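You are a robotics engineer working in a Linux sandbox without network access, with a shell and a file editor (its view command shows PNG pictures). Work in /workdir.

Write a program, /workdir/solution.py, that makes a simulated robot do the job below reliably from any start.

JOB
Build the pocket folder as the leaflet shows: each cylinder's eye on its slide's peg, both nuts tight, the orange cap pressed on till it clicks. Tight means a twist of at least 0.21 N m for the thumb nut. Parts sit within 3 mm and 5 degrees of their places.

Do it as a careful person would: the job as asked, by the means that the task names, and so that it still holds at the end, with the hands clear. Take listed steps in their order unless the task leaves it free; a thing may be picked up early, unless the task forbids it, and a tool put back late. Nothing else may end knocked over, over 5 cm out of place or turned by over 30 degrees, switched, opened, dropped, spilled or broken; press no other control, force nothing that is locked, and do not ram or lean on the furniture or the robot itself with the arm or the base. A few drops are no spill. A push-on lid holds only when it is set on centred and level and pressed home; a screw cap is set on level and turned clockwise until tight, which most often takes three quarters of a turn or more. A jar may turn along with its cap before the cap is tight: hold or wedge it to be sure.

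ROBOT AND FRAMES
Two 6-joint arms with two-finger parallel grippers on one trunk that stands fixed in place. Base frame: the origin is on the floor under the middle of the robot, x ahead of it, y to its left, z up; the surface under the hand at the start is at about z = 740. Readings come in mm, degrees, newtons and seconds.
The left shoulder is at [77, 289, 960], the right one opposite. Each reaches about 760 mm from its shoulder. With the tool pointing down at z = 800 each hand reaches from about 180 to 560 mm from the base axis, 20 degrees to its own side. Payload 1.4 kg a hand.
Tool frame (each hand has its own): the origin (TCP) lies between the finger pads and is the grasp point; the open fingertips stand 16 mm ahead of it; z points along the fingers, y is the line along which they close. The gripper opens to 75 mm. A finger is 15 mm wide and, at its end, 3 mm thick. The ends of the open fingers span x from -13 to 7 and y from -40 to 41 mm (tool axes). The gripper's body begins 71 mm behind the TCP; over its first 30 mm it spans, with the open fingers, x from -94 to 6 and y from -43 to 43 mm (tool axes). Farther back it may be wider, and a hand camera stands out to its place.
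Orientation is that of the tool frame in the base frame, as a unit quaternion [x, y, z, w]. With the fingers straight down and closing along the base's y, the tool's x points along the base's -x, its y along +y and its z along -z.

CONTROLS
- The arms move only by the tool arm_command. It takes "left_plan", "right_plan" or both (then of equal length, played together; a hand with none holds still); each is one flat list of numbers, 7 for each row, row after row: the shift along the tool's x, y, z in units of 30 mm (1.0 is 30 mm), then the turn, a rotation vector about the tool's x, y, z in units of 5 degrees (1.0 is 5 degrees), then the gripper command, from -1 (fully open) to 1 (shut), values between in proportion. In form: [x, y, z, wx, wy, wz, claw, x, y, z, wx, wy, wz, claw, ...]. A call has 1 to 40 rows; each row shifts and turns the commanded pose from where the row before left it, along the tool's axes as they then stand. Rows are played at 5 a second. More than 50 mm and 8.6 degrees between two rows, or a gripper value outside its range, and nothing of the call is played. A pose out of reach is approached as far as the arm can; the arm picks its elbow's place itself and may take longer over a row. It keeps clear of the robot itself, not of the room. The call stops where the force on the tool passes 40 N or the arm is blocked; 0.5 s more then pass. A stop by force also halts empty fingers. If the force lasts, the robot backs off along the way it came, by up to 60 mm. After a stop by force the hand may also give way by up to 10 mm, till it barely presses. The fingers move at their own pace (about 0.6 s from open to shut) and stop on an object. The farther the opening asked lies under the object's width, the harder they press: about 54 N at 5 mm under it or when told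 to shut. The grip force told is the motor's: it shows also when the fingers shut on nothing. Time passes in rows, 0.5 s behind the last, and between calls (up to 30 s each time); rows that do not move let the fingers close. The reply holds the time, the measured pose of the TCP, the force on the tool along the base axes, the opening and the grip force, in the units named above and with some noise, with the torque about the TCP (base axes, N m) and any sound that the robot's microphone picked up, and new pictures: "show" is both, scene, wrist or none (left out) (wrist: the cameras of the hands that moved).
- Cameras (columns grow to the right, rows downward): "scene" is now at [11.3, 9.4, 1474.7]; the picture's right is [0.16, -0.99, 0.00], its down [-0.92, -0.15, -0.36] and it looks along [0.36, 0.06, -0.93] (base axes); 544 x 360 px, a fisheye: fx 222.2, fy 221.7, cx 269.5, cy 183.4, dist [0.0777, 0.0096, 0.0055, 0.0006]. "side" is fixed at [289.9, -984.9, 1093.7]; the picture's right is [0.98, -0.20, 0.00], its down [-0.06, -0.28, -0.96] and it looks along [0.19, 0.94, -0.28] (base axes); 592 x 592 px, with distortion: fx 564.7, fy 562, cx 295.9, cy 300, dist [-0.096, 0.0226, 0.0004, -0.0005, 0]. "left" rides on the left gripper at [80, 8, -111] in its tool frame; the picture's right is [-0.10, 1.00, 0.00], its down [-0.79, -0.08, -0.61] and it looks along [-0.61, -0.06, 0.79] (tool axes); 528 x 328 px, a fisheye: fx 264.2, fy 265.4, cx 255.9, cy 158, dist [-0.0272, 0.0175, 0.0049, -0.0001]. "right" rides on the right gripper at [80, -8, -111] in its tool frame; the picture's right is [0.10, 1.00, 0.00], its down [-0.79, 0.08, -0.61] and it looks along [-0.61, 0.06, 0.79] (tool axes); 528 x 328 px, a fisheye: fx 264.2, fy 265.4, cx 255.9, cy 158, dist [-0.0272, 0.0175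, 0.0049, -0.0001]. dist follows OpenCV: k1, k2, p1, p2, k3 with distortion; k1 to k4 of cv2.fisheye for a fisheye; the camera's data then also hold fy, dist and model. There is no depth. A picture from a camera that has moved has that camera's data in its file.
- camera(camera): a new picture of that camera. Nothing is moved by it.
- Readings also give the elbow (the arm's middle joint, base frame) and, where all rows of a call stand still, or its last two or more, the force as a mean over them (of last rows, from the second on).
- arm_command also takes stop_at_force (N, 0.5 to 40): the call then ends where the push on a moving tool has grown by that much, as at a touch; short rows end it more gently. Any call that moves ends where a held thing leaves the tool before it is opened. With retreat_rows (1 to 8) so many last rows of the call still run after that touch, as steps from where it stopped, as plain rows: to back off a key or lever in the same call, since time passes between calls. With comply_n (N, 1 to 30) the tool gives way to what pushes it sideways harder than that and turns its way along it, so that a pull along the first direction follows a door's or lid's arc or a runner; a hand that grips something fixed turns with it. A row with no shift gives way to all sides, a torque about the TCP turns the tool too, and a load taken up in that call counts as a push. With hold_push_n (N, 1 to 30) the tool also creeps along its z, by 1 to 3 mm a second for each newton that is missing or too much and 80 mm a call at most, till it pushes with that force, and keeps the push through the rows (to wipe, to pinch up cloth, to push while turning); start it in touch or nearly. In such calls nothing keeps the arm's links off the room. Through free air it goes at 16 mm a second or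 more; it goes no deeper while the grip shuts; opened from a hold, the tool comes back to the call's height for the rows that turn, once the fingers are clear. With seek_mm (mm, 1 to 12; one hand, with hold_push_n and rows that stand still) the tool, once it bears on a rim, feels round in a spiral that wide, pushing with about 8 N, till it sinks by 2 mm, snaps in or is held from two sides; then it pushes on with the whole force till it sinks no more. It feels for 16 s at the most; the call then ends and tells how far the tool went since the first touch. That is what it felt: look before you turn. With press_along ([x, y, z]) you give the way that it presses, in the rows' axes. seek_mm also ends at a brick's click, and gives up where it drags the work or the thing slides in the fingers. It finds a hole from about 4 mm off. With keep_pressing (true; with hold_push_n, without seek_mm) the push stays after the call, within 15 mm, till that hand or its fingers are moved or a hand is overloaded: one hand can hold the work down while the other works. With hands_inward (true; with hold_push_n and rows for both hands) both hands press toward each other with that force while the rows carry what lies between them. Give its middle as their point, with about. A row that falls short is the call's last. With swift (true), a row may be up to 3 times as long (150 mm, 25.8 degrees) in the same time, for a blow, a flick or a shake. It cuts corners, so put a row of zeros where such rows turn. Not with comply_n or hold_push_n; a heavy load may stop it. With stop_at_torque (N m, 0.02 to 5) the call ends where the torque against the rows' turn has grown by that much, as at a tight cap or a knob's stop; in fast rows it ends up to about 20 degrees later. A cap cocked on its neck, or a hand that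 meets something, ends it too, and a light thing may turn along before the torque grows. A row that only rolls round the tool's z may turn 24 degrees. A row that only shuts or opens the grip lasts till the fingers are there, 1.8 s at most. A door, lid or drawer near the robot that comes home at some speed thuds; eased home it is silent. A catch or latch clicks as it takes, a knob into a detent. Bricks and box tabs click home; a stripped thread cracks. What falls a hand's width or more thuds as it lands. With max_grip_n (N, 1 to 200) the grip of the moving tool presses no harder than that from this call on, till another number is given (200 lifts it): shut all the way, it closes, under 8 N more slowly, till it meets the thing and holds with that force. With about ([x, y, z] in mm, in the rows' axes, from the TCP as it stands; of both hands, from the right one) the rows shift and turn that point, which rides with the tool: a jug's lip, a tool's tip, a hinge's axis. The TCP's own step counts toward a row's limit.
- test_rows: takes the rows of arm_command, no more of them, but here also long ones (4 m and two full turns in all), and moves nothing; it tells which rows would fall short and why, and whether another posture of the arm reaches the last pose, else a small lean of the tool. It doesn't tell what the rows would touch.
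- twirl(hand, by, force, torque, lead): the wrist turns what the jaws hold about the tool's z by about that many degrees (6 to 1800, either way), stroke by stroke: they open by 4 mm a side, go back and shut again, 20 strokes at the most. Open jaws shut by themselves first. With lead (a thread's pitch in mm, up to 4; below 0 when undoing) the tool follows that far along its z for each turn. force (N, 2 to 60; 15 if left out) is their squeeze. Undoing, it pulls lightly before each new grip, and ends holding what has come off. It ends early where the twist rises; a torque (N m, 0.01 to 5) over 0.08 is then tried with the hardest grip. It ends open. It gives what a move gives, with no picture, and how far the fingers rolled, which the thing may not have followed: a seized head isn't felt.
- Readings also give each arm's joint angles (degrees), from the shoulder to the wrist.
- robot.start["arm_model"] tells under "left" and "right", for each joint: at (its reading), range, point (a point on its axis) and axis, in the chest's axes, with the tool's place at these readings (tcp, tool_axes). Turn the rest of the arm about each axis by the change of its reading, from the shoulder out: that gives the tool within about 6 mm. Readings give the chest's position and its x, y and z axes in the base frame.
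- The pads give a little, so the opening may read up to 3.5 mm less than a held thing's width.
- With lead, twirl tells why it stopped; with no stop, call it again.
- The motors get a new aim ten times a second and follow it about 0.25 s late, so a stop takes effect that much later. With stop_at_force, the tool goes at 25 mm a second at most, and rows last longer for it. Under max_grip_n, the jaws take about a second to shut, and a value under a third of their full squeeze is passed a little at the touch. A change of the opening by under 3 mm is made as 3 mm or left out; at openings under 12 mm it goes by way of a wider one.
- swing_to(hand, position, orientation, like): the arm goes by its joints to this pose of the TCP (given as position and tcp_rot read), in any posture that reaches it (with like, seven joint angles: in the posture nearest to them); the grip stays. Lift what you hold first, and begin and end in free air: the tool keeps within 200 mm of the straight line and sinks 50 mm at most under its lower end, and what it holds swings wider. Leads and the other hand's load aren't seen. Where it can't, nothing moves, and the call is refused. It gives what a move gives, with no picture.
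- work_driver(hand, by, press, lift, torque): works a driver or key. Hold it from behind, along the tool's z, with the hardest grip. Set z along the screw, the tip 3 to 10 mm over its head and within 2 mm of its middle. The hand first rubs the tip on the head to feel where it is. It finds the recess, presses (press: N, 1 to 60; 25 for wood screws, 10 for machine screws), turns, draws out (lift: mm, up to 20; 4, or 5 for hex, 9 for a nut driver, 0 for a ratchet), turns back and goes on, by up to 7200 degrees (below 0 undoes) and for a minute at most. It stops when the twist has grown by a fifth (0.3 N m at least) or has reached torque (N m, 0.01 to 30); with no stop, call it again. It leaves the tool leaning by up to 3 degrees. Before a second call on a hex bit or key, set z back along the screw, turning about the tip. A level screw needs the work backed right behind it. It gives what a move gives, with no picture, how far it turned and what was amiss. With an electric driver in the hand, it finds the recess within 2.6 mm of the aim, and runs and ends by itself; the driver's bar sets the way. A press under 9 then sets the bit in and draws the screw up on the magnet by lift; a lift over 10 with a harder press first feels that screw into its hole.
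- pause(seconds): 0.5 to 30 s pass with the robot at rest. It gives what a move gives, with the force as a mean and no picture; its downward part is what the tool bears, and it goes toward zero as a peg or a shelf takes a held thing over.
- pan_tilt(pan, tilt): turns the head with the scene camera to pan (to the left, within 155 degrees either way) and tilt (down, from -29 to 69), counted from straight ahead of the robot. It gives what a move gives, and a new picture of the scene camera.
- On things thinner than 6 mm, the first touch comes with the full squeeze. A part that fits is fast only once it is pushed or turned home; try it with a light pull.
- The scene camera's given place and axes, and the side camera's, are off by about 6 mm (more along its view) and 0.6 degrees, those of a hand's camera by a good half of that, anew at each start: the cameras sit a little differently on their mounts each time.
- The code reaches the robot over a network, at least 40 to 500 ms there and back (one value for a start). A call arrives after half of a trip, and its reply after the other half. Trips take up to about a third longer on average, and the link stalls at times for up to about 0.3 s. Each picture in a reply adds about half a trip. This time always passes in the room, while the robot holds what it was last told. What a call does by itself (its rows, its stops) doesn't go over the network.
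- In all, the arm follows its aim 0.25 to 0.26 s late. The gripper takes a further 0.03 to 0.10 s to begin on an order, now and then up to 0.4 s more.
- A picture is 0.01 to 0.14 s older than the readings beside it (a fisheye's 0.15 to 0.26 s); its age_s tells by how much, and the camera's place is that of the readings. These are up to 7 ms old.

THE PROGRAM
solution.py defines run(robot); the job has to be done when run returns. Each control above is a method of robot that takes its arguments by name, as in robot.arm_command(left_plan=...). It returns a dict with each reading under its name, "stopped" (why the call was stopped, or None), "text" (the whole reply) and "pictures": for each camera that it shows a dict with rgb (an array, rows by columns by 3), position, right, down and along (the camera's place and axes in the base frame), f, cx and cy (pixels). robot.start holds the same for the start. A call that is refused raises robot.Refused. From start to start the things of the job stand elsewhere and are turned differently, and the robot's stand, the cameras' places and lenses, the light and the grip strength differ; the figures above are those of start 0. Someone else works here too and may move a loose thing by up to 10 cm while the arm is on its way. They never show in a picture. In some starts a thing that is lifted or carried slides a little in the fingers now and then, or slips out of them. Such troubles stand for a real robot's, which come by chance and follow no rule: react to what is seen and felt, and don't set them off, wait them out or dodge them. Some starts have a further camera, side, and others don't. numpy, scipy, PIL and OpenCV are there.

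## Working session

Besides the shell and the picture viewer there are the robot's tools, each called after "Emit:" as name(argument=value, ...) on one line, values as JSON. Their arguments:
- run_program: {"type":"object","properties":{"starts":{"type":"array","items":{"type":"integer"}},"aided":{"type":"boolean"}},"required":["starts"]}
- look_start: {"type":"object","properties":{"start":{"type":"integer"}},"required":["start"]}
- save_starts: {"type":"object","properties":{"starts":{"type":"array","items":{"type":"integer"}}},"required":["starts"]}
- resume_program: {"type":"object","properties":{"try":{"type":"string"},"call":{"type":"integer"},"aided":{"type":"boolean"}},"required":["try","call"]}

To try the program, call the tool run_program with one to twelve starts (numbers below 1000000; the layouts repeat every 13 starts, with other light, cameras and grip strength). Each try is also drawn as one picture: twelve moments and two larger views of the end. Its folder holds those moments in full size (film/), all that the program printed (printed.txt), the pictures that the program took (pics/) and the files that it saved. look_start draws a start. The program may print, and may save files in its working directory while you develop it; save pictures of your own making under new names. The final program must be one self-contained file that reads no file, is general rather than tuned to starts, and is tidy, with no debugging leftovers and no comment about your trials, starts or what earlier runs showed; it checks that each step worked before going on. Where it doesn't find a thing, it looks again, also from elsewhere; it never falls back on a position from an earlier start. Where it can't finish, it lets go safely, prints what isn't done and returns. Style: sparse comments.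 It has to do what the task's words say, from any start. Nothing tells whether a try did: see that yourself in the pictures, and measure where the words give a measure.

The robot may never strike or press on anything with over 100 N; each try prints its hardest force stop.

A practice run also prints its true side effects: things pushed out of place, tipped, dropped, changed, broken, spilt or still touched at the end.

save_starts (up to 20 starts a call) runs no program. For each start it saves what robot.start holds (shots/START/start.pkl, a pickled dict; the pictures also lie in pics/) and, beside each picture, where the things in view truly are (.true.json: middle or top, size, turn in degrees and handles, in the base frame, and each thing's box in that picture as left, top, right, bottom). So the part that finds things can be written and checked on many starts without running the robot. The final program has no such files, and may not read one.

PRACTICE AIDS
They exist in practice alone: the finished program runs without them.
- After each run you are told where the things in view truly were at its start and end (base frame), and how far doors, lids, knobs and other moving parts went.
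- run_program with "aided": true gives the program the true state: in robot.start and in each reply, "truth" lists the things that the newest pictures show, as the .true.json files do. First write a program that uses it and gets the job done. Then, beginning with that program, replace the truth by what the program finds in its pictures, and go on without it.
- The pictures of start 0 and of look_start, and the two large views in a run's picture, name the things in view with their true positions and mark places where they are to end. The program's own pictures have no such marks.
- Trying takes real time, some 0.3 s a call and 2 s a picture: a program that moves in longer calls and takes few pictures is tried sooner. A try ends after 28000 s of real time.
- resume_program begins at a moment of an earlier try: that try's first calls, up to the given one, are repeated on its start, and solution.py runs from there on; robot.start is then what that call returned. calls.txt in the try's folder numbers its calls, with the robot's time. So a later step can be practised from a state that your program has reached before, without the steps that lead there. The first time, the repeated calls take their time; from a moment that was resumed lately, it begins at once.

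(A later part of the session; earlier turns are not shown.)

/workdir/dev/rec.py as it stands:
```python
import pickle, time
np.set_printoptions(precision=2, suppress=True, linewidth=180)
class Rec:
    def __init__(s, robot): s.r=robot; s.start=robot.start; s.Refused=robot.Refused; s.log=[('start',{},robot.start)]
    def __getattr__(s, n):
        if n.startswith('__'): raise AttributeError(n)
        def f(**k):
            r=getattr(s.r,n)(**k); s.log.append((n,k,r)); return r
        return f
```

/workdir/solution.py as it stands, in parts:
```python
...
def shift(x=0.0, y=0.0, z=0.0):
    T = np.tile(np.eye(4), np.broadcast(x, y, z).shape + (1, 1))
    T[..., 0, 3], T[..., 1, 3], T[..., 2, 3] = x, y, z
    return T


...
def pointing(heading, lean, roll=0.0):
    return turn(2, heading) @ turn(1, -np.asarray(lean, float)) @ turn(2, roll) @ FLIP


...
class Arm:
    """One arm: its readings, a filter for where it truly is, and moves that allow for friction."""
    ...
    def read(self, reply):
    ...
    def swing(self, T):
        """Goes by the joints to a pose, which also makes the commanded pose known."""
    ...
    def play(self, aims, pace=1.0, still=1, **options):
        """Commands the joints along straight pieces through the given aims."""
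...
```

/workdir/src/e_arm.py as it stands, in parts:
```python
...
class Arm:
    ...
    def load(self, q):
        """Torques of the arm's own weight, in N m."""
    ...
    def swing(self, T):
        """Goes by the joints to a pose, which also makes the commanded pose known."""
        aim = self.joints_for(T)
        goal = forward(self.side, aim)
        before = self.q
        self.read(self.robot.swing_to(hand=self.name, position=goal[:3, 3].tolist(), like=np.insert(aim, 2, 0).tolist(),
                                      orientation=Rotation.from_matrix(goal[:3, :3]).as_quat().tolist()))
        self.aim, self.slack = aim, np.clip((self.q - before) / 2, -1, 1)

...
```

```bash
cd /workdir; cat $(ls -td runs/*/ | head -1)printed.txt | cut -c1-200
```

```text
[492. 124. 752.] 0.0
l cal [  0.9  313.59] model [-4.78 -6.53  1.25  0.16 -1.11 -0.59] read [-1.6  -3.12 -2.52 -0.64  0.81  0.62] lag [ 0.23 -1.19  0.74 -0.82 -0.19  0.62]
l cal [  0.87 460.13] model [-2.17 -0.7   0.46 -0.33 -0.21 -0.35] read [ 0.99 -1.41  1.43 -0.35 -0.21 -0.52] lag [-0.37  0.81  0.96 -0.95 -0.75 -0.87]
l cal [  0.9  556.33] model [-0.93  1.94 -1.07  0.02  0.   -0.13] read [ 1.58  1.59  1.62 -0.04 -0.68  0.64] lag [ 0.4   1.18 -1.19 -0.58  0.76  0.91]
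l cal [  0.84 451.03] model [-1.39  0.35 -0.62 -0.26 -0.07  0.1 ] read [-2.86  0.17 -2.29  0.04  0.71  0.06] lag [-0.31 -1.36  0.77 -0.93 -0.85 -0.81]
l arr [  0.84 459.35] model [ 0.27 -0.03 -0.43  0.02  0.05  0.07] read [ 0.41  1.34  0.41 -0.   -0.14  0.29] lag [ 0.55  1.24  0.67 -0.8   0.8   0.82]
l arr [  0.83 474.23] model [ 0.1  -0.11  0.03 -0.04 -0.02  0.02] read [ 0.43 -0.93 -0.37  0.16 -0.06 -0.26] lag [ 0.35  1.12  0.77 -0.76  0.64  0.9 ]
l arr [  0.86 464.99] model [-0.02 -0.14  0.04 -0.   -0.   -0.04] read [-1.23  1.25 -2.87  0.    0.35  0.38] lag [ 0.53  0.85  0.53 -0.52  0.7   0.69]
l arr [  0.84 480.1 ] model [-0.05  0.37  0.01  0.02  0.02  0.07] read [ 0.15 -1.31  1.83  0.09 -0.1  -0.1 ] lag [ 0.3   1.07  0.7  -0.76  0.58  0.56]
l arr [  0.83 473.47] model [ 0.01 -0.01  0.08 -0.   -0.01  0.03] read [-0.56  0.34 -0.19  0.09  0.01 -0.09] lag [ 0.29  1.16  0.52 -0.7   0.5   0.64]
l adv [  0.81 461.34] model [ 0.02 -0.26 -0.19 -0.03 -0.02 -0.07] read [ 0.7   0.4   0.54  0.11 -0.17  0.09] lag [ 0.31  1.19  0.57 -0.64  0.36  0.57]
l adv [  0.82 454.77] model [-0.03  0.02 -0.05  0.    0.01 -0.01] read [ 0.65  0.01  0.07  0.08 -0.24  0.01] lag [ 0.28  1.25  0.47 -0.38  0.24  0.53]
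l adv [  0.84 453.18] model [-0.02  0.09  0.01  0.02 -0.02 -0.  ] read [-0.21  0.07  0.38  0.05  0.12  0.18] lag [ 0.27  1.23  0.61 -0.59  0.21  0.35]
l arr [  0.89 600.86] model [ 0.21  0.99 -0.48 -0.04  0.1  -0.17] read [-1.81  0.97 -1.06  0.05  0.27 -0.22] lag [ 0.38  1.26  0.6  -0.91  0.8   0.9 ]
l arr [  0.88 595.77] model [-0.11  0.16  0.08 -0.01 -0.    0.01] read [ 0.82 -0.35  0.16 -0.15 -0.15 -0.05] lag [ 0.42  1.25  0.61 -0.7   0.9   0.96]
l arr [  0.89 596.16] model [-0.07  0.14 -0.14  0.05  0.02 -0.01] read [-0.07 -0.19 -0.11  0.21  0.16  0.16] lag [ 0.33  1.09  0.93 -1.1   0.69  0.77]
l arr [  0.89 603.43] model [ 0.02 -0.16  0.13 -0.03 -0.02 -0.01] read [-0.36  0.53  0.09 -0.04  0.17  0.08] lag [ 0.42  1.15  0.96 -1.3   0.8   0.74]
l arr [  0.88 600.51] model [-0.02 -0.19 -0.09 -0.01  0.01 -0.07] read [ 0.03  0.13 -1.43 -0.03 -0.2   0.02] lag [ 0.41  1.12  0.59 -0.7   0.73  0.74]
l adv [  0.89 599.24] model [-0.02  0.15 -0.18  0.02  0.02 -0.01] read [ 0.54 -0.33  1.5  -0.13 -0.32 -0.01] lag [ 0.4   1.39  0.46 -0.51  0.71  0.74]
l adv [  0.89 614.44] model [-0.03  0.03 -0.11  0.02  0.   -0.01] read [-0.35  0.28 -0.9   0.1   0.15  0.01] lag [ 0.4   1.25  0.48 -0.57  0.69  0.75]
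l adv [  0.9  617.29] model [-0.01  0.08  0.07 -0.01 -0.01  0.  ] read [-0.25  0.15  0.23  0.13  0.13 -0.01] lag [ 0.38  1.22  0.63 -0.85  0.63  0.77]
l arr [  0.76 288.63] model [-1.09 -0.43 -1.63  0.17  0.02 -0.01] read [ 0.52 -0.33 -0.43 -0.11 -0.   -0.2 ] lag [ 0.47  1.23  0.66 -0.99  0.84  0.88]
l arr [  0.77 287.92] model [-0.06 -0.18 -0.08  0.01 -0.02  0.02] read [-1.24 -0.38 -1.73  0.13  0.28 -0.07] lag [ 0.37  1.11  0.58 -1.1   0.79  0.89]
l arr [  0.76 269.05] model [ 0.07  0.03  0.15 -0.02 -0.05  0.01] read [ 1.88 -0.06  1.77  0.06 -0.5  -0.16] lag [ 0.39  1.17  0.61 -0.64  0.76  1.17]
l arr [  0.74 284.61] model [-0.04  0.05  0.02 -0.01 -0.01  0.01] read [-1.05  0.36  0.32 -0.23  0.25  0.26] lag [ 0.45  1.33  0.59 -1.07  0.83  0.81]
l arr [  0.72 278.4 ] model [-0.1  -0.15  0.02 -0.   -0.   -0.02] read [ 0.67  0.16  0.08  0.02  0.15 -0.04] lag [ 0.5   1.18  0.96 -1.43  0.92  0.88]
l adv [  0.76 289.43] model [ 0.15  0.12 -0.15  0.03 -0.02  0.02] read [-0.17 -0.65  0.3  -0.04  0.08  0.04] lag [ 0.43  1.19  1.09 -1.67  0.89  0.75]
l adv [  0.77 300.18] model [-0.01 -0.06 -0.07  0.01  0.    0.02] read [ 0.4  -0.52  0.54 -0.07 -0.2   0.05] lag [ 0.37  1.23  1.05 -1.49  0.82  0.66]
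l adv [  0.78 308.15] model [ 0.2  -0.15  0.1   0.01 -0.02  0.02] read [-0.43 -0.25  0.05 -0.14 -0.4   0.06] lag [ 0.32  1.43  0.43 -0.7   0.76  0.56]
r cal [  0.94 394.94] model [-5.58 -2.47  0.3  -0.36 -1.74  1.2 ] read [ 57.36 -74.92  11.72   1.06   0.26  -8.3 ] lag [ 12.54   9.12 -13.75   5.96  -0.15   5.23]
r cal [  0.88 453.88] model [ 0.33 -4.17 -0.97 -0.17  0.28 -0.15] read [ -6.82 -14.74   0.52  -0.05   0.23   4.94] lag [13.21  2.81 -4.84  0.57 -0.14  4.26]
r cal [  0.92 441.09] model [-0.33 -0.28 -0.88 -0.46  0.34 -0.02] read [ -82.08 -107.44   91.37   -0.78    0.35    0.45] lag [  13.     53.62 -107.27   54.21    0.91    5.38]
r cal [  0.84 465.58] model [-1.21 -0.89  1.35  0.25 -0.21  0.26] read [ 68.43 -83.59   2.38   1.85   1.68 -12.59] lag [13.39 -0.98  1.63 -2.86  2.46  3.86]
Traceback (most recent call last):
  File "solution.py", line 724, in run
    T=shift(*rng.normal(size=3)*(k>1))@T0; a.arrive(T); look(a,'arr',T)
                                           ~~~~~~~~^^^
  File "solution.py", line 673, in arrive
    self.play([aim - back, aim - back, aim - 0.5 * back, aim - 0.15 * back, aim], still=1)
    ~~~~~~~~~^^^^^^^^^^^^^^^^^^^^^^^^^^^^^^^^^^^^^^^^^^^^^^^^^^^^^^^^^^^^^^^^^^^^^^^^^^^^^
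  File "solution.py", line 649, in play
    raise Trouble("the %s arm was stopped: %s" % (self.name, self.reply["stopped"]))
<run_path>.Trouble: the right arm was stopped: stopped in row 5 (right hand): the force on the tool passed its limit at 40 N (the readings are from after the stop); the commanded pose is now the measu
```

```bash
cd /workdir/dev; python - <<'E'
from lib import *
L,D=pickle.load(open('../runs/009_start1/log.pkl','rb'))
for i,(n,k,r) in enumerate(L):
    if n=='swing_to' or i in (3,4) or i>=66:
        print(i,n,{a:np.round(b,1) for a,b in k.items() if 'plan' not in a and a not in('hand','camera')},r.get('left_position'),r.get('right_position'),r.get('right_joint angles'),r.get('stopped'))
        if n=='swing_to' or i==68: print('   ',r['text'][:300].replace('\n',' | '))
E
```

```text
1 swing_to {'position': array([300., 500., 950.]), 'like': array([-39.8,  18.8,   0. ,  89.5,  71.8,  90. ,   0.2]), 'orientation': array([-0.3,  0.9,  0. ,  0. ])} [298.1, 498.5, 956.1] [286.1, -424.4, 975.0] [-24.5, 6.2, 0.0, 99.4, 75.2, 90.6, -24.0] None
    clock: 1.4 | left_position: [298.1, 498.5, 956.1] | left_tcp_rot: [-0.353, 0.936, 0.006, 0.001] | left_contact_force: [-1.5, -1.6, 1.3] | left_ft_torque: [-0.06, 0.03, 0.09] | left_grip_width: 74.9 | left_finger_force: 0.1 | left_joint angles: [-39.7, 17.9, 0.0, 89.2, 72.7, 90.6, 1.6] | left_elbow: [138.1, 365.1, 1
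2 swing_to {'position': array([ 300., -500.,  950.]), 'like': array([-39.8,  18.8,   0. ,  89.5,  71.8,  90. ,   0.2]), 'orientation': array([ 0.3,  0.9, -0. ,  0. ])} [297.6, 500.0, 955.9] [291.2, -496.9, 949.1] [-39.6, 17.9, 0.0, 91.1, 72.2, 90.4, -3.9] None
    clock: 2.5 | left_position: [297.6, 500.0, 955.9] | left_tcp_rot: [-0.346, 0.938, 0.005, 0.002] | left_contact_force: [-1.4, -1.2, 1.9] | left_ft_torque: [0.01, 0.04, 0.08] | left_grip_width: 74.9 | left_finger_force: 0.1 | left_joint angles: [-39.9, 17.9, 0.0, 89.2, 72.5, 90.5, 0.6] | left_elbow: [138.1, 365.1, 12
3 pan_tilt {'pan': np.int64(0), 'tilt': np.int64(58)} [297.6, 500.0, 955.9] [293.7, -497.0, 950.1] [-39.8, 17.9, 0.0, 90.7, 72.0, 90.4, -0.4] None
4 arm_command {} [320.4, 180.9, 927.5] [293.7, -497.0, 950.1] [-39.8, 17.9, 0.0, 90.7, 72.0, 90.4, -0.4] None
66 swing_to {'position': array([307.4, 503.8, 949.8]), 'like': array([-39.7,  21.5,   0. ,  85.9,  73.5,  89.9,   1.2]), 'orientation': array([-0.3,  0.9, -0. , -0. ])} [312.8, 514.3, 937.2] [294.0, -496.8, 950.1] [-39.8, 17.9, 0.0, 90.7, 72.0, 90.4, -0.3] None
    clock: 83.4 | left_position: [312.8, 514.3, 937.2] | left_tcp_rot: [-0.36, 0.933, 0.02, -0.002] | left_contact_force: [-1.4, -1.0, -3.2] | left_ft_torque: [0.09, -0.03, 0.07] | left_grip_width: 74.9 | left_finger_force: 0.1 | left_joint angles: [-39.5, 22.8, 0.0, 86.8, 69.9, 92.2, 2.7] | left_elbow: [153.9, 378.1, 
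67 arm_command {} [304.7, 503.4, 939.9] [379.4, -10.9, 941.7] [39.1, 49.1, 0.0, 43.4, 87.0, 89.1, 27.4] None
68 camera {} None None None None
    taken
69 arm_command {} [304.7, 503.3, 939.9] [369.8, -19.0, 879.6] [42.6, 36.6, 0.0, 78.0, 58.1, 83.3, -30.7] None
70 camera {} None None None None
71 arm_command {} [304.8, 503.3, 940.0] [315.2, 20.8, 951.3] [53.0, 30.3, 0.0, 71.5, 74.1, 107.9, 72.7] None
72 camera {} None None None None
73 arm_command {} [304.7, 503.3, 940.0] [506.5, -104.8, 851.8] [20.3, 33.3, 0.0, 95.1, 18.9, 77.3, -11.6] None
74 camera {} None None None None
75 arm_command {} [304.7, 503.3, 940.0] [351.5, -66.1, 824.2] [40.1, 32.6, 0.0, 97.9, 45.9, 81.8, -48.5] None
76 arm_command {} [304.8, 503.5, 939.6] [365.6, -54.6, 773.3] [40.4, 48.4, 0.0, 84.1, 51.7, 82.5, -48.5] stopped in row 5 (right hand): the force on the tool passed its limit at 40 N (the readings are from after the stop); the commanded pose is now the measured one
```

```bash
cd /workdir/dev; python - <<'E'
from lib import *
L,D=pickle.load(open('../runs/009_start1/log.pkl','rb'))
for i in (2,4,67,69,71):
    n,k,r=L[i]; print(i,[len(v)//7 for a,v in k.items() if 'plan' in a],[l for l in r['text'].split('\n') if not l.startswith(('left_','right_','chest','head'))])
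print(np.reshape(L[67][1]['right_plan'],(-1,7))[:3]); print(L[3][2]['text'])
E
```

```text
2 [] ['clock: 2.5']
4 [13] ['clock: 7.3', "left joints allow a turn about the tool's z of: [130.0, -120.0]"]
67 [20] ['clock: 87.3', 'right hand out of reach, approached as far as the arm can: row 16 (row 16: joint 4 at its end (1 is at the shoulder); short by 20.0 mm and 2.0 degrees)', "right joints allow a turn about the tool's z of: [90.0, -10.0]"]
69 [13] ['clock: 91.0', "right joints allow a turn about the tool's z of: [150.0, -80.0]"]
71 [19] ['clock: 96.0', "right joints allow a turn about the tool's z of: [40.0, -200.0]"]
[[-0.27  1.   -0.05 -0.01  0.01 -0.66 -1.  ]
 [-0.23  1.04 -0.04 -0.01  0.01 -0.66 -1.  ]
 [-0.18  1.07 -0.03 -0.01  0.01 -0.66 -1.  ]]
clock: 3.8
left_position: [297.6, 500.0, 955.9]
left_tcp_rot: [-0.346, 0.938, 0.005, 0.002]
left_contact_force: [-1.4, -1.0, 0.8]
left_ft_torque: [-0.01, 0.12, 0.09]
left_grip_width: 74.9
left_finger_force: 0.0
left_joint angles: [-39.9, 17.9, 0.0, 89.2, 72.5, 90.5, 0.6]
left_elbow: [138.1, 365.1, 1211.0]
right_position: [293.7, -497.0, 950.1]
right_tcp_rot: [0.338, 0.941, -0.002, -0.006]
right_contact_force: [-4.6, 4.3, -2.3]
right_ft_torque: [-0.02, 0.02, 0.02]
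right_grip_width: 74.9
right_finger_force: 0.0
right_joint angles: [-39.8, 17.9, 0.0, 90.7, 72.0, 90.4, -0.4]
right_elbow: [138.0, -365.1, 1211.1]
chest position: [-0.0, -0.1, 959.9]
chest axes: [[1.0, 0.0, 0.0], [0.0, 1.0, 0.0], [0.0, 0.0, 1.0]]
head pan, tilt: [0.1, 58.1]
```

```bash
cd /workdir; cat > dev/e4.py <<'E'
def run(robot):
    R=Rec(robot); D=[]; rng=np.random.default_rng(0)
    try:
        a=Arm(R,'right'); a.swing(shift(480,-330,900)@pointing(0,20))
        def rec(tag): D.append((tag,a.aim.copy(),a.q.copy(),a.reply['clock'],a.reply['right_contact_force']))
        way=np.array([1,1,1,-1,1,1.]); q0=a.aim
        a.play([q0-way*4,q0]); rec('in')
        for k in range(4): a.read(R.pause(seconds=1+k)); rec('pause')
        for k in range(30): a.play([a.aim+way*.1],still=0); rec('fwd')
        for k in range(30): a.play([a.aim-way*.15],still=0); rec('rev')
        for k in range(8): a.play([q0-way*4,q0-way*4,q0-way*2,q0-way*.6,q0]); rec('same')
        for k in range(8): a.play([q0-way*4,q0-way*4,q0-way*2.5,q0-way*1.5,q0-way*1,q0-way*.6,q0-way*.3,q0]); rec('slow')
        for k in range(12): q=q0+way*k*.25; a.play([q-way*4,q-way*4,q-way*2,q-way*.6,q]); rec('scan')
        for k in range(12): q=q0+way*k*.25; a.play([q-way*4,q-way*4,q-way*2,q,q,q,q-way*.7],still=0); rec('scanb')
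        a.play([q0-way*4,q0])
        for k in range(16):
            q=a.q; a.play([q+way*(.6+.1*k),q],still=0); rec('kick')
    finally:
        pickle.dump((R.log,D),open('log.pkl','wb'))
E
cat src/[a-y]_*.py dev/rec.py dev/e4.py > solution.py
```

```text
(no output)
```

Emit:
run_program(starts=[1], aided=true)

```text
start 1: the program ran to its end; ended at 181 s after 123 calls; force stops 0; side effects: none; picture: runs/010_start1/film.png
truly, at the start (base frame, mm): pocket template middle [352.0, 427.0, 750.0], turned -14.0 degrees; long folding slide middle [241.0, 270.0, 752.0], turned -131.0 degrees; air cylinder middle [404.0, -146.0, 757.0], turned 167.0 degrees; long folding slide middle [675.0, 568.0, 752.0], turned 78.0 degrees; air cylinder middle [270.0, -22.0, 757.0], turned 65.0 degrees; short folding slide middle [539.0, 464.0, 752.0], turned 4.0 degrees; air cylinder middle [338.0, 91.0, 757.0], turned -153.0 degrees; short folding slide middle [551.0, 385.0, 752.0], turned -167.0 degrees; air cylinder middle [569.0, -233.0, 757.0], turned 134.0 degrees; bridge bar middle [410.0, -382.0, 745.0], turned -117.0 degrees; spacer sleeve middle [374.0, -87.0, 751.0], turned -25.0 degrees; spacer sleeve middle [418.0, -89.0, 751.0], turned -37.0 degrees; thumb nut middle [764.0, -292.0, 747.0], turned 18.0 degrees; thumb nut middle [712.0, -182.0, 747.0], turned -84.0 degrees; size coding cap middle [268.0, -116.0, 752.0], turned 81.0 degrees
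truly, at the end (base frame, mm): pocket template middle [352.0, 427.0, 750.0], turned -14.0 degrees; long folding slide middle [241.0, 270.0, 752.0], turned -131.0 degrees; air cylinder middle [404.0, -146.0, 757.0], turned 167.0 degrees; long folding slide middle [675.0, 568.0, 752.0], turned 78.0 degrees; air cylinder middle [270.0, -22.0, 757.0], turned 65.0 degrees; short folding slide middle [539.0, 464.0, 752.0], turned 4.0 degrees; air cylinder middle [338.0, 91.0, 757.0], turned -153.0 degrees; short folding slide middle [551.0, 385.0, 752.0], turned -167.0 degrees; air cylinder middle [569.0, -233.0, 757.0], turned 134.0 degrees; bridge bar middle [410.0, -382.0, 745.0], turned -117.0 degrees; spacer sleeve middle [374.0, -87.0, 751.0], turned -25.0 degrees; spacer sleeve middle [418.0, -89.0, 751.0], turned -37.0 degrees; thumb nut middle [764.0, -292.0, 747.0], turned 18.0 degrees; thumb nut middle [712.0, -182.0, 747.0], turned -84.0 degrees; size coding cap middle [268.0, -116.0, 752.0], turned 81.0 degrees
```

```bash
cd /workdir/dev; python - <<'E'
from lib import *
L,D=pickle.load(open(sorted(glob.glob('../runs/*/log.pkl'))[-1],'rb'))
way=np.array([1,1,1,-1,1,1.])
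for k,(tag,aim,q,c,f) in enumerate(D):
    if tag=='kick': print(tag,round(.6+.1*(k-len(D)+16),1),(q-D[k-1][2])*way)
    else: print(tag,(q-D[0][2])*way,(aim-q)*way)
E
```

```text
in [ 0.  0.  0. -0.  0.  0.] [0.14 1.   0.7  0.95 0.71 0.55]
pause [-0.    0.    0.02  0.21  0.16  0.15] [0.14 1.   0.68 0.74 0.54 0.4 ]
pause [-0.    0.    0.02  0.21  0.16  0.15] [0.14 1.   0.68 0.74 0.54 0.4 ]
pause [-0.    0.    0.02  0.21  0.16  0.15] [0.14 1.   0.68 0.74 0.54 0.4 ]
pause [0.01 0.01 0.01 0.19 0.17 0.15] [0.12 0.99 0.69 0.77 0.54 0.39]
fwd [0.01 0.04 0.06 0.29 0.16 0.16] [0.22 1.07 0.74 0.76 0.65 0.49]
fwd [0.02 0.03 0.29 0.5  0.24 0.32] [0.31 1.18 0.61 0.65 0.67 0.42]
fwd [ 0.02 -0.02  0.63  0.76  0.24  0.32] [0.42 1.32 0.37 0.49 0.77 0.53]
fwd [0.15 0.24 0.62 0.8  0.66 0.5 ] [0.39 1.17 0.48 0.56 0.44 0.45]
fwd [0.29 0.26 0.62 0.81 0.78 0.61] [0.35 1.24 0.58 0.64 0.43 0.44]
fwd [0.33 0.27 0.68 0.87 0.77 0.63] [0.41 1.34 0.62 0.68 0.54 0.52]
fwd [0.37 0.31 1.01 1.25 0.8  0.69] [0.47 1.4  0.39 0.4  0.61 0.55]
fwd [0.39 0.65 1.24 1.34 0.78 0.92] [0.55 1.15 0.26 0.41 0.73 0.43]
fwd [0.54 0.78 1.22 1.37 0.84 1.09] [0.5  1.12 0.39 0.49 0.76 0.35]
fwd [0.65 0.78 1.24 1.36 0.88 1.19] [0.48 1.22 0.47 0.59 0.83 0.35]
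fwd [0.87 1.   1.28 1.4  1.06 1.12] [0.36 1.1  0.53 0.66 0.75 0.53]
fwd [0.94 1.07 1.27 1.38 1.18 1.13] [0.4  1.13 0.64 0.78 0.73 0.61]
fwd [0.94 1.05 1.53 1.57 1.18 1.14] [0.49 1.25 0.47 0.68 0.82 0.71]
fwd [1.1  1.15 1.59 1.82 1.31 1.26] [0.43 1.26 0.52 0.54 0.8  0.68]
fwd [1.2  1.4  1.6  1.73 1.61 1.55] [0.43 1.11 0.6  0.72 0.59 0.49]
fwd [1.2  1.42 1.61 1.77 1.61 1.55] [0.53 1.19 0.69 0.78 0.69 0.59]
fwd [1.31 1.42 2.03 2.1  1.63 1.65] [0.52 1.29 0.37 0.55 0.78 0.59]
fwd [1.35 1.42 2.31 2.34 1.65 1.72] [0.59 1.38 0.19 0.41 0.85 0.62]
fwd [1.61 1.7  2.32 2.42 1.95 1.93] [0.42 1.2  0.28 0.43 0.66 0.52]
fwd [1.67 1.85 2.32 2.38 2.14 2.04] [0.47 1.15 0.38 0.57 0.57 0.5 ]
fwd [1.72 1.85 2.32 2.38 2.14 2.13] [0.51 1.25 0.48 0.67 0.67 0.52]
fwd [1.78 1.86 2.4  2.63 2.15 2.21] [0.55 1.35 0.51 0.52 0.75 0.54]
fwd [1.84 1.91 2.66 2.88 2.18 2.28] [0.59 1.4  0.34 0.38 0.83 0.56]
fwd [2.05 2.17 2.73 2.98 2.42 2.31] [0.48 1.24 0.38 0.37 0.69 0.63]
fwd [2.13 2.17 2.91 3.08 2.48 2.34] [0.51 1.34 0.3  0.37 0.73 0.71]
fwd [2.37 2.37 2.88 3.13 2.83 2.53] [0.37 1.23 0.42 0.43 0.48 0.61]
fwd [2.47 2.39 2.89 3.14 2.95 2.67] [0.37 1.31 0.51 0.51 0.46 0.57]
fwd [2.46 2.5  3.02 3.3  2.96 2.72] [0.48 1.31 0.49 0.46 0.55 0.62]
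fwd [2.54 2.52 3.54 3.7  2.97 2.76] [0.49 1.38 0.06 0.15 0.64 0.68]
fwd [2.6  2.52 3.67 3.9  2.96 2.84] [0.54 1.48 0.03 0.05 0.74 0.7 ]
rev [2.74 2.76 3.66 3.88 3.25 2.94] [ 0.25  1.1  -0.11 -0.08  0.31  0.45]
rev [2.69 2.76 3.66 3.88 3.2  2.92] [ 0.15  0.95 -0.25 -0.23  0.21  0.33]
rev [2.6  2.77 3.63 3.9  3.19 2.93] [ 0.09  0.78 -0.38 -0.4   0.07  0.16]
rev [2.51 2.75 3.63 3.89 3.13 2.96] [ 0.02  0.65 -0.52 -0.53 -0.02 -0.01]
rev [2.47 2.71 3.65 3.85 3.14 2.93] [-0.08  0.55 -0.7  -0.65 -0.18 -0.14]
rev [2.41 2.71 3.63 3.76 3.13 2.91] [-0.17  0.39 -0.83 -0.7  -0.32 -0.26]
rev [2.32 2.7  3.64 3.78 3.06 2.92] [-0.24  0.26 -0.99 -0.87 -0.4  -0.43]
rev [2.09 2.69 3.65 3.59 3.05 2.82] [-0.16  0.11 -1.15 -0.84 -0.54 -0.48]
rev [1.89 2.67 3.63 3.48 2.85 2.53] [-0.1  -0.01 -1.28 -0.87 -0.49 -0.33]
rev [1.81 2.72 3.33 3.21 2.77 2.44] [-0.18 -0.21 -1.13 -0.76 -0.56 -0.39]
rev [1.62 2.66 3.22 3.01 2.56 2.21] [-0.14 -0.31 -1.17 -0.7  -0.5  -0.31]
rev [1.49 2.64 3.23 2.99 2.38 2.05] [-0.16 -0.44 -1.33 -0.84 -0.47 -0.3 ]
rev [1.44 2.68 2.84 2.72 2.36 2.03] [-0.25 -0.62 -1.09 -0.71 -0.6  -0.43]
rev [1.23 2.7  2.52 2.33 2.34 1.83] [-0.2  -0.79 -0.91 -0.48 -0.73 -0.38]
rev [1.02 2.64 2.53 2.29 1.91 1.55] [-0.14 -0.89 -1.08 -0.58 -0.45 -0.26]
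rev [1.02 2.68 2.3  2.19 1.85 1.55] [-0.28 -1.08 -1.   -0.63 -0.54 -0.41]
rev [0.83 2.68 2.05 1.93 1.78 1.36] [-0.24 -1.22 -0.9  -0.53 -0.62 -0.36]
rev [0.69 2.63 2.1  1.88 1.74 1.03] [-0.25 -1.32 -1.1  -0.63 -0.73 -0.19]
rev [0.38 2.61 2.08 1.88 1.34 0.92] [-0.09 -1.46 -1.23 -0.78 -0.48 -0.22]
rev [0.32 2.59 1.93 1.71 1.24 0.95] [-0.19 -1.59 -1.22 -0.76 -0.53 -0.4 ]
rev [0.17 2.04 1.88 1.61 1.07 0.62] [-0.18 -1.19 -1.33 -0.81 -0.51 -0.23]
rev [0.17 2.05 1.83 1.57 1.06 0.57] [-0.33 -1.35 -1.42 -0.92 -0.65 -0.32]
rev [-0.04  2.02  1.55  1.38  0.98  0.42] [-0.27 -1.47 -1.3  -0.88 -0.72 -0.33]
rev [-0.17  2.06  1.11  1.03  0.97  0.31] [-0.29 -1.66 -1.01 -0.67 -0.86 -0.37]
rev [-0.62  1.73  1.14  0.89  0.36 -0.01] [ 0.01 -1.48 -1.19 -0.68 -0.4  -0.2 ]
rev [-0.64  1.7   1.14  0.91  0.19 -0.11] [-0.13 -1.6  -1.34 -0.85 -0.38 -0.24]
rev [-0.75  1.68  0.73  0.6   0.17 -0.21] [-0.17 -1.72 -1.08 -0.69 -0.51 -0.29]
rev [-0.8   1.22  0.74  0.5  -0.04 -0.38] [-0.26 -1.41 -1.24 -0.74 -0.45 -0.28]
rev [-0.96  1.21  0.72  0.5  -0.11 -0.61] [-0.25 -1.56 -1.36 -0.89 -0.54 -0.2 ]
rev [-1.11  1.17  0.26  0.12 -0.19 -0.71] [-0.26 -1.66 -1.05 -0.67 -0.61 -0.24]
same [-0.38 -0.01  0.3   0.51 -0.06 -0.17] [0.52 1.01 0.4  0.45 0.76 0.71]
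same [-0.43 -0.01  0.13  0.19 -0.21 -0.18] [0.56 1.02 0.57 0.77 0.92 0.73]
same [-0.39 -0.11  0.22  0.29 -0.21 -0.1 ] [0.52 1.12 0.48 0.66 0.92 0.65]
same [-0.38  0.12  0.05  0.13 -0.13 -0.06] [0.51 0.88 0.65 0.83 0.84 0.6 ]
same [-0.34 -0.06  0.29  0.22 -0.2  -0.15] [0.48 1.06 0.41 0.73 0.91 0.69]
same [-0.43  0.14  0.02  0.14 -0.15 -0.18] [0.56 0.87 0.68 0.81 0.86 0.73]
same [-0.24 -0.25  0.52  0.47  0.07 -0.17] [0.38 1.26 0.18 0.49 0.63 0.72]
same [-0.41 -0.12  0.42  0.39 -0.21 -0.17] [0.55 1.12 0.29 0.57 0.92 0.72]
slow [-0.34 -0.44  0.55  0.58 -0.   -0.21] [0.48 1.44 0.15 0.37 0.71 0.75]
slow [-0.41 -0.48  0.63  0.6  -0.03 -0.4 ] [0.54 1.48 0.08 0.36 0.74 0.94]
slow [-0.54 -0.34  0.5   0.59 -0.18 -0.22] [0.67 1.34 0.2  0.37 0.89 0.77]
slow [-0.34 -0.36  0.51  0.61 -0.12 -0.25] [0.48 1.37 0.19 0.35 0.83 0.8 ]
slow [-0.35 -0.36  0.63  0.56 -0.04 -0.15] [0.48 1.37 0.07 0.39 0.75 0.7 ]
slow [-0.37 -0.51  0.77  0.8  -0.12 -0.27] [ 0.51  1.51 -0.07  0.15  0.83  0.81]
slow [-0.46 -0.36  0.63  0.49 -0.22 -0.25] [0.6  1.36 0.08 0.46 0.93 0.79]
slow [-0.43 -0.6   0.74  0.61 -0.17 -0.28] [ 0.56  1.6  -0.03  0.35  0.88  0.82]
scan [-0.42 -0.24  0.5   0.41 -0.25  0.04] [0.56 1.25 0.21 0.54 0.96 0.5 ]
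scan [-0.26 -0.13  1.11  1.08  0.04 -0.06] [ 0.64  1.38 -0.16  0.12  0.92  0.86]
scan [-0.09  0.16  1.18  1.04  0.13  0.22] [0.72 1.34 0.03 0.41 1.08 0.82]
scan [0.27 0.26 1.81 1.38 0.57 0.45] [ 0.62  1.5  -0.36  0.33  0.88  0.85]
scan [0.65 0.78 1.75 1.59 1.06 0.64] [ 0.48  1.23 -0.04  0.37  0.64  0.91]
scan [0.79 0.76 2.28 1.91 1.04 0.87] [ 0.59  1.49 -0.33  0.29  0.92  0.93]
scan [1.3  1.19 2.2  1.92 1.55 1.23] [0.33 1.31 0.   0.53 0.66 0.82]
scan [1.36 1.42 2.44 2.36 1.57 1.35] [0.53 1.33 0.01 0.35 0.89 0.94]
scan [1.6  1.63 2.64 2.5  1.94 1.71] [0.53 1.37 0.07 0.46 0.77 0.84]
scan [1.76 1.88 3.23 2.98 1.98 1.94] [ 0.62  1.37 -0.28  0.22  0.98  0.86]
scan [2.05 2.16 3.2  3.21 2.4  2.2 ] [0.58 1.35 0.   0.25 0.81 0.85]
scan [2.25 2.39 3.61 3.52 2.54 2.39] [ 0.63  1.36 -0.16  0.19  0.92  0.9 ]
scanb [-0.57 -0.14  0.62  0.39 -0.22 -0.35] [ 0.    0.45 -0.61 -0.13  0.23  0.2 ]
scanb [-0.22  0.12  0.99  0.67  0.09 -0.17] [-0.1   0.44 -0.74 -0.17  0.17  0.26]
scanb [-0.05  0.31  1.23  0.98  0.3   0.05] [-0.01  0.49 -0.73 -0.23  0.21  0.29]
scanb [0.29 0.44 1.32 0.99 0.57 0.41] [-0.11  0.62 -0.57  0.01  0.19  0.19]
scanb [0.43 0.78 1.69 1.32 0.77 0.61] [ 0.01  0.53 -0.69 -0.07  0.24  0.23]
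scanb [0.77 1.06 1.93 1.69 1.1  0.96] [-0.09  0.49 -0.68 -0.19  0.16  0.14]
scanb [0.95 1.44 1.82 1.67 1.3  1.13] [-0.02  0.36 -0.32  0.08  0.2   0.22]
scanb [1.14 1.68 2.09 1.93 1.45 1.37] [ 0.04  0.38 -0.34  0.07  0.3   0.23]
scanb [1.29 2.   2.34 2.12 1.68 1.42] [ 0.14  0.3  -0.34  0.13  0.32  0.43]
scanb [1.49 2.14 2.71 2.41 1.85 1.82] [ 0.2   0.41 -0.46  0.09  0.41  0.27]
scanb [1.88 2.3  2.85 2.39 2.13 2.14] [ 0.06  0.51 -0.35  0.37  0.38  0.2 ]
scanb [1.98 2.74 2.91 2.69 2.4  2.22] [ 0.2   0.31 -0.15  0.31  0.36  0.37]
kick 0.6 [-2.49 -3.04 -2.4  -2.38 -2.35 -2.35]
kick 0.7 [-0.05  0.01  0.09 -0.    0.01 -0.02]
kick 0.8 [ 0.   -0.02  0.25  0.11 -0.    0.  ]
kick 0.9 [-0.   -0.02  0.42  0.13 -0.03  0.  ]
kick 1.0 [ 0.01 -0.    0.    0.    0.09  0.04]
kick 1.1 [-0.03  0.04  0.23  0.02 -0.07 -0.11]
kick 1.2 [0.03 0.01 0.22 0.07 0.14 0.1 ]
kick 1.3 [-0.02 -0.03  0.41  0.27  0.02 -0.01]
kick 1.4 [0.05 0.03 0.54 0.27 0.17 0.17]
kick 1.5 [-0.02  0.01  0.78  0.46  0.01 -0.01]
kick 1.6 [ 0.01 -0.01  0.9   0.54  0.07  0.  ]
kick 1.7 [ 0.02 -0.    0.39  0.29  0.12  0.16]
kick 1.8 [ 0.02 -0.03  0.71  0.4   0.19  0.1 ]
kick 1.9 [ 0.02 -0.    0.79  0.38  0.15  0.11]
kick 2.0 [0.07 0.02 1.02 0.64 0.12 0.07]
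kick 2.1 [ 0.3  -0.01  1.04  0.52  0.3   0.28]
```

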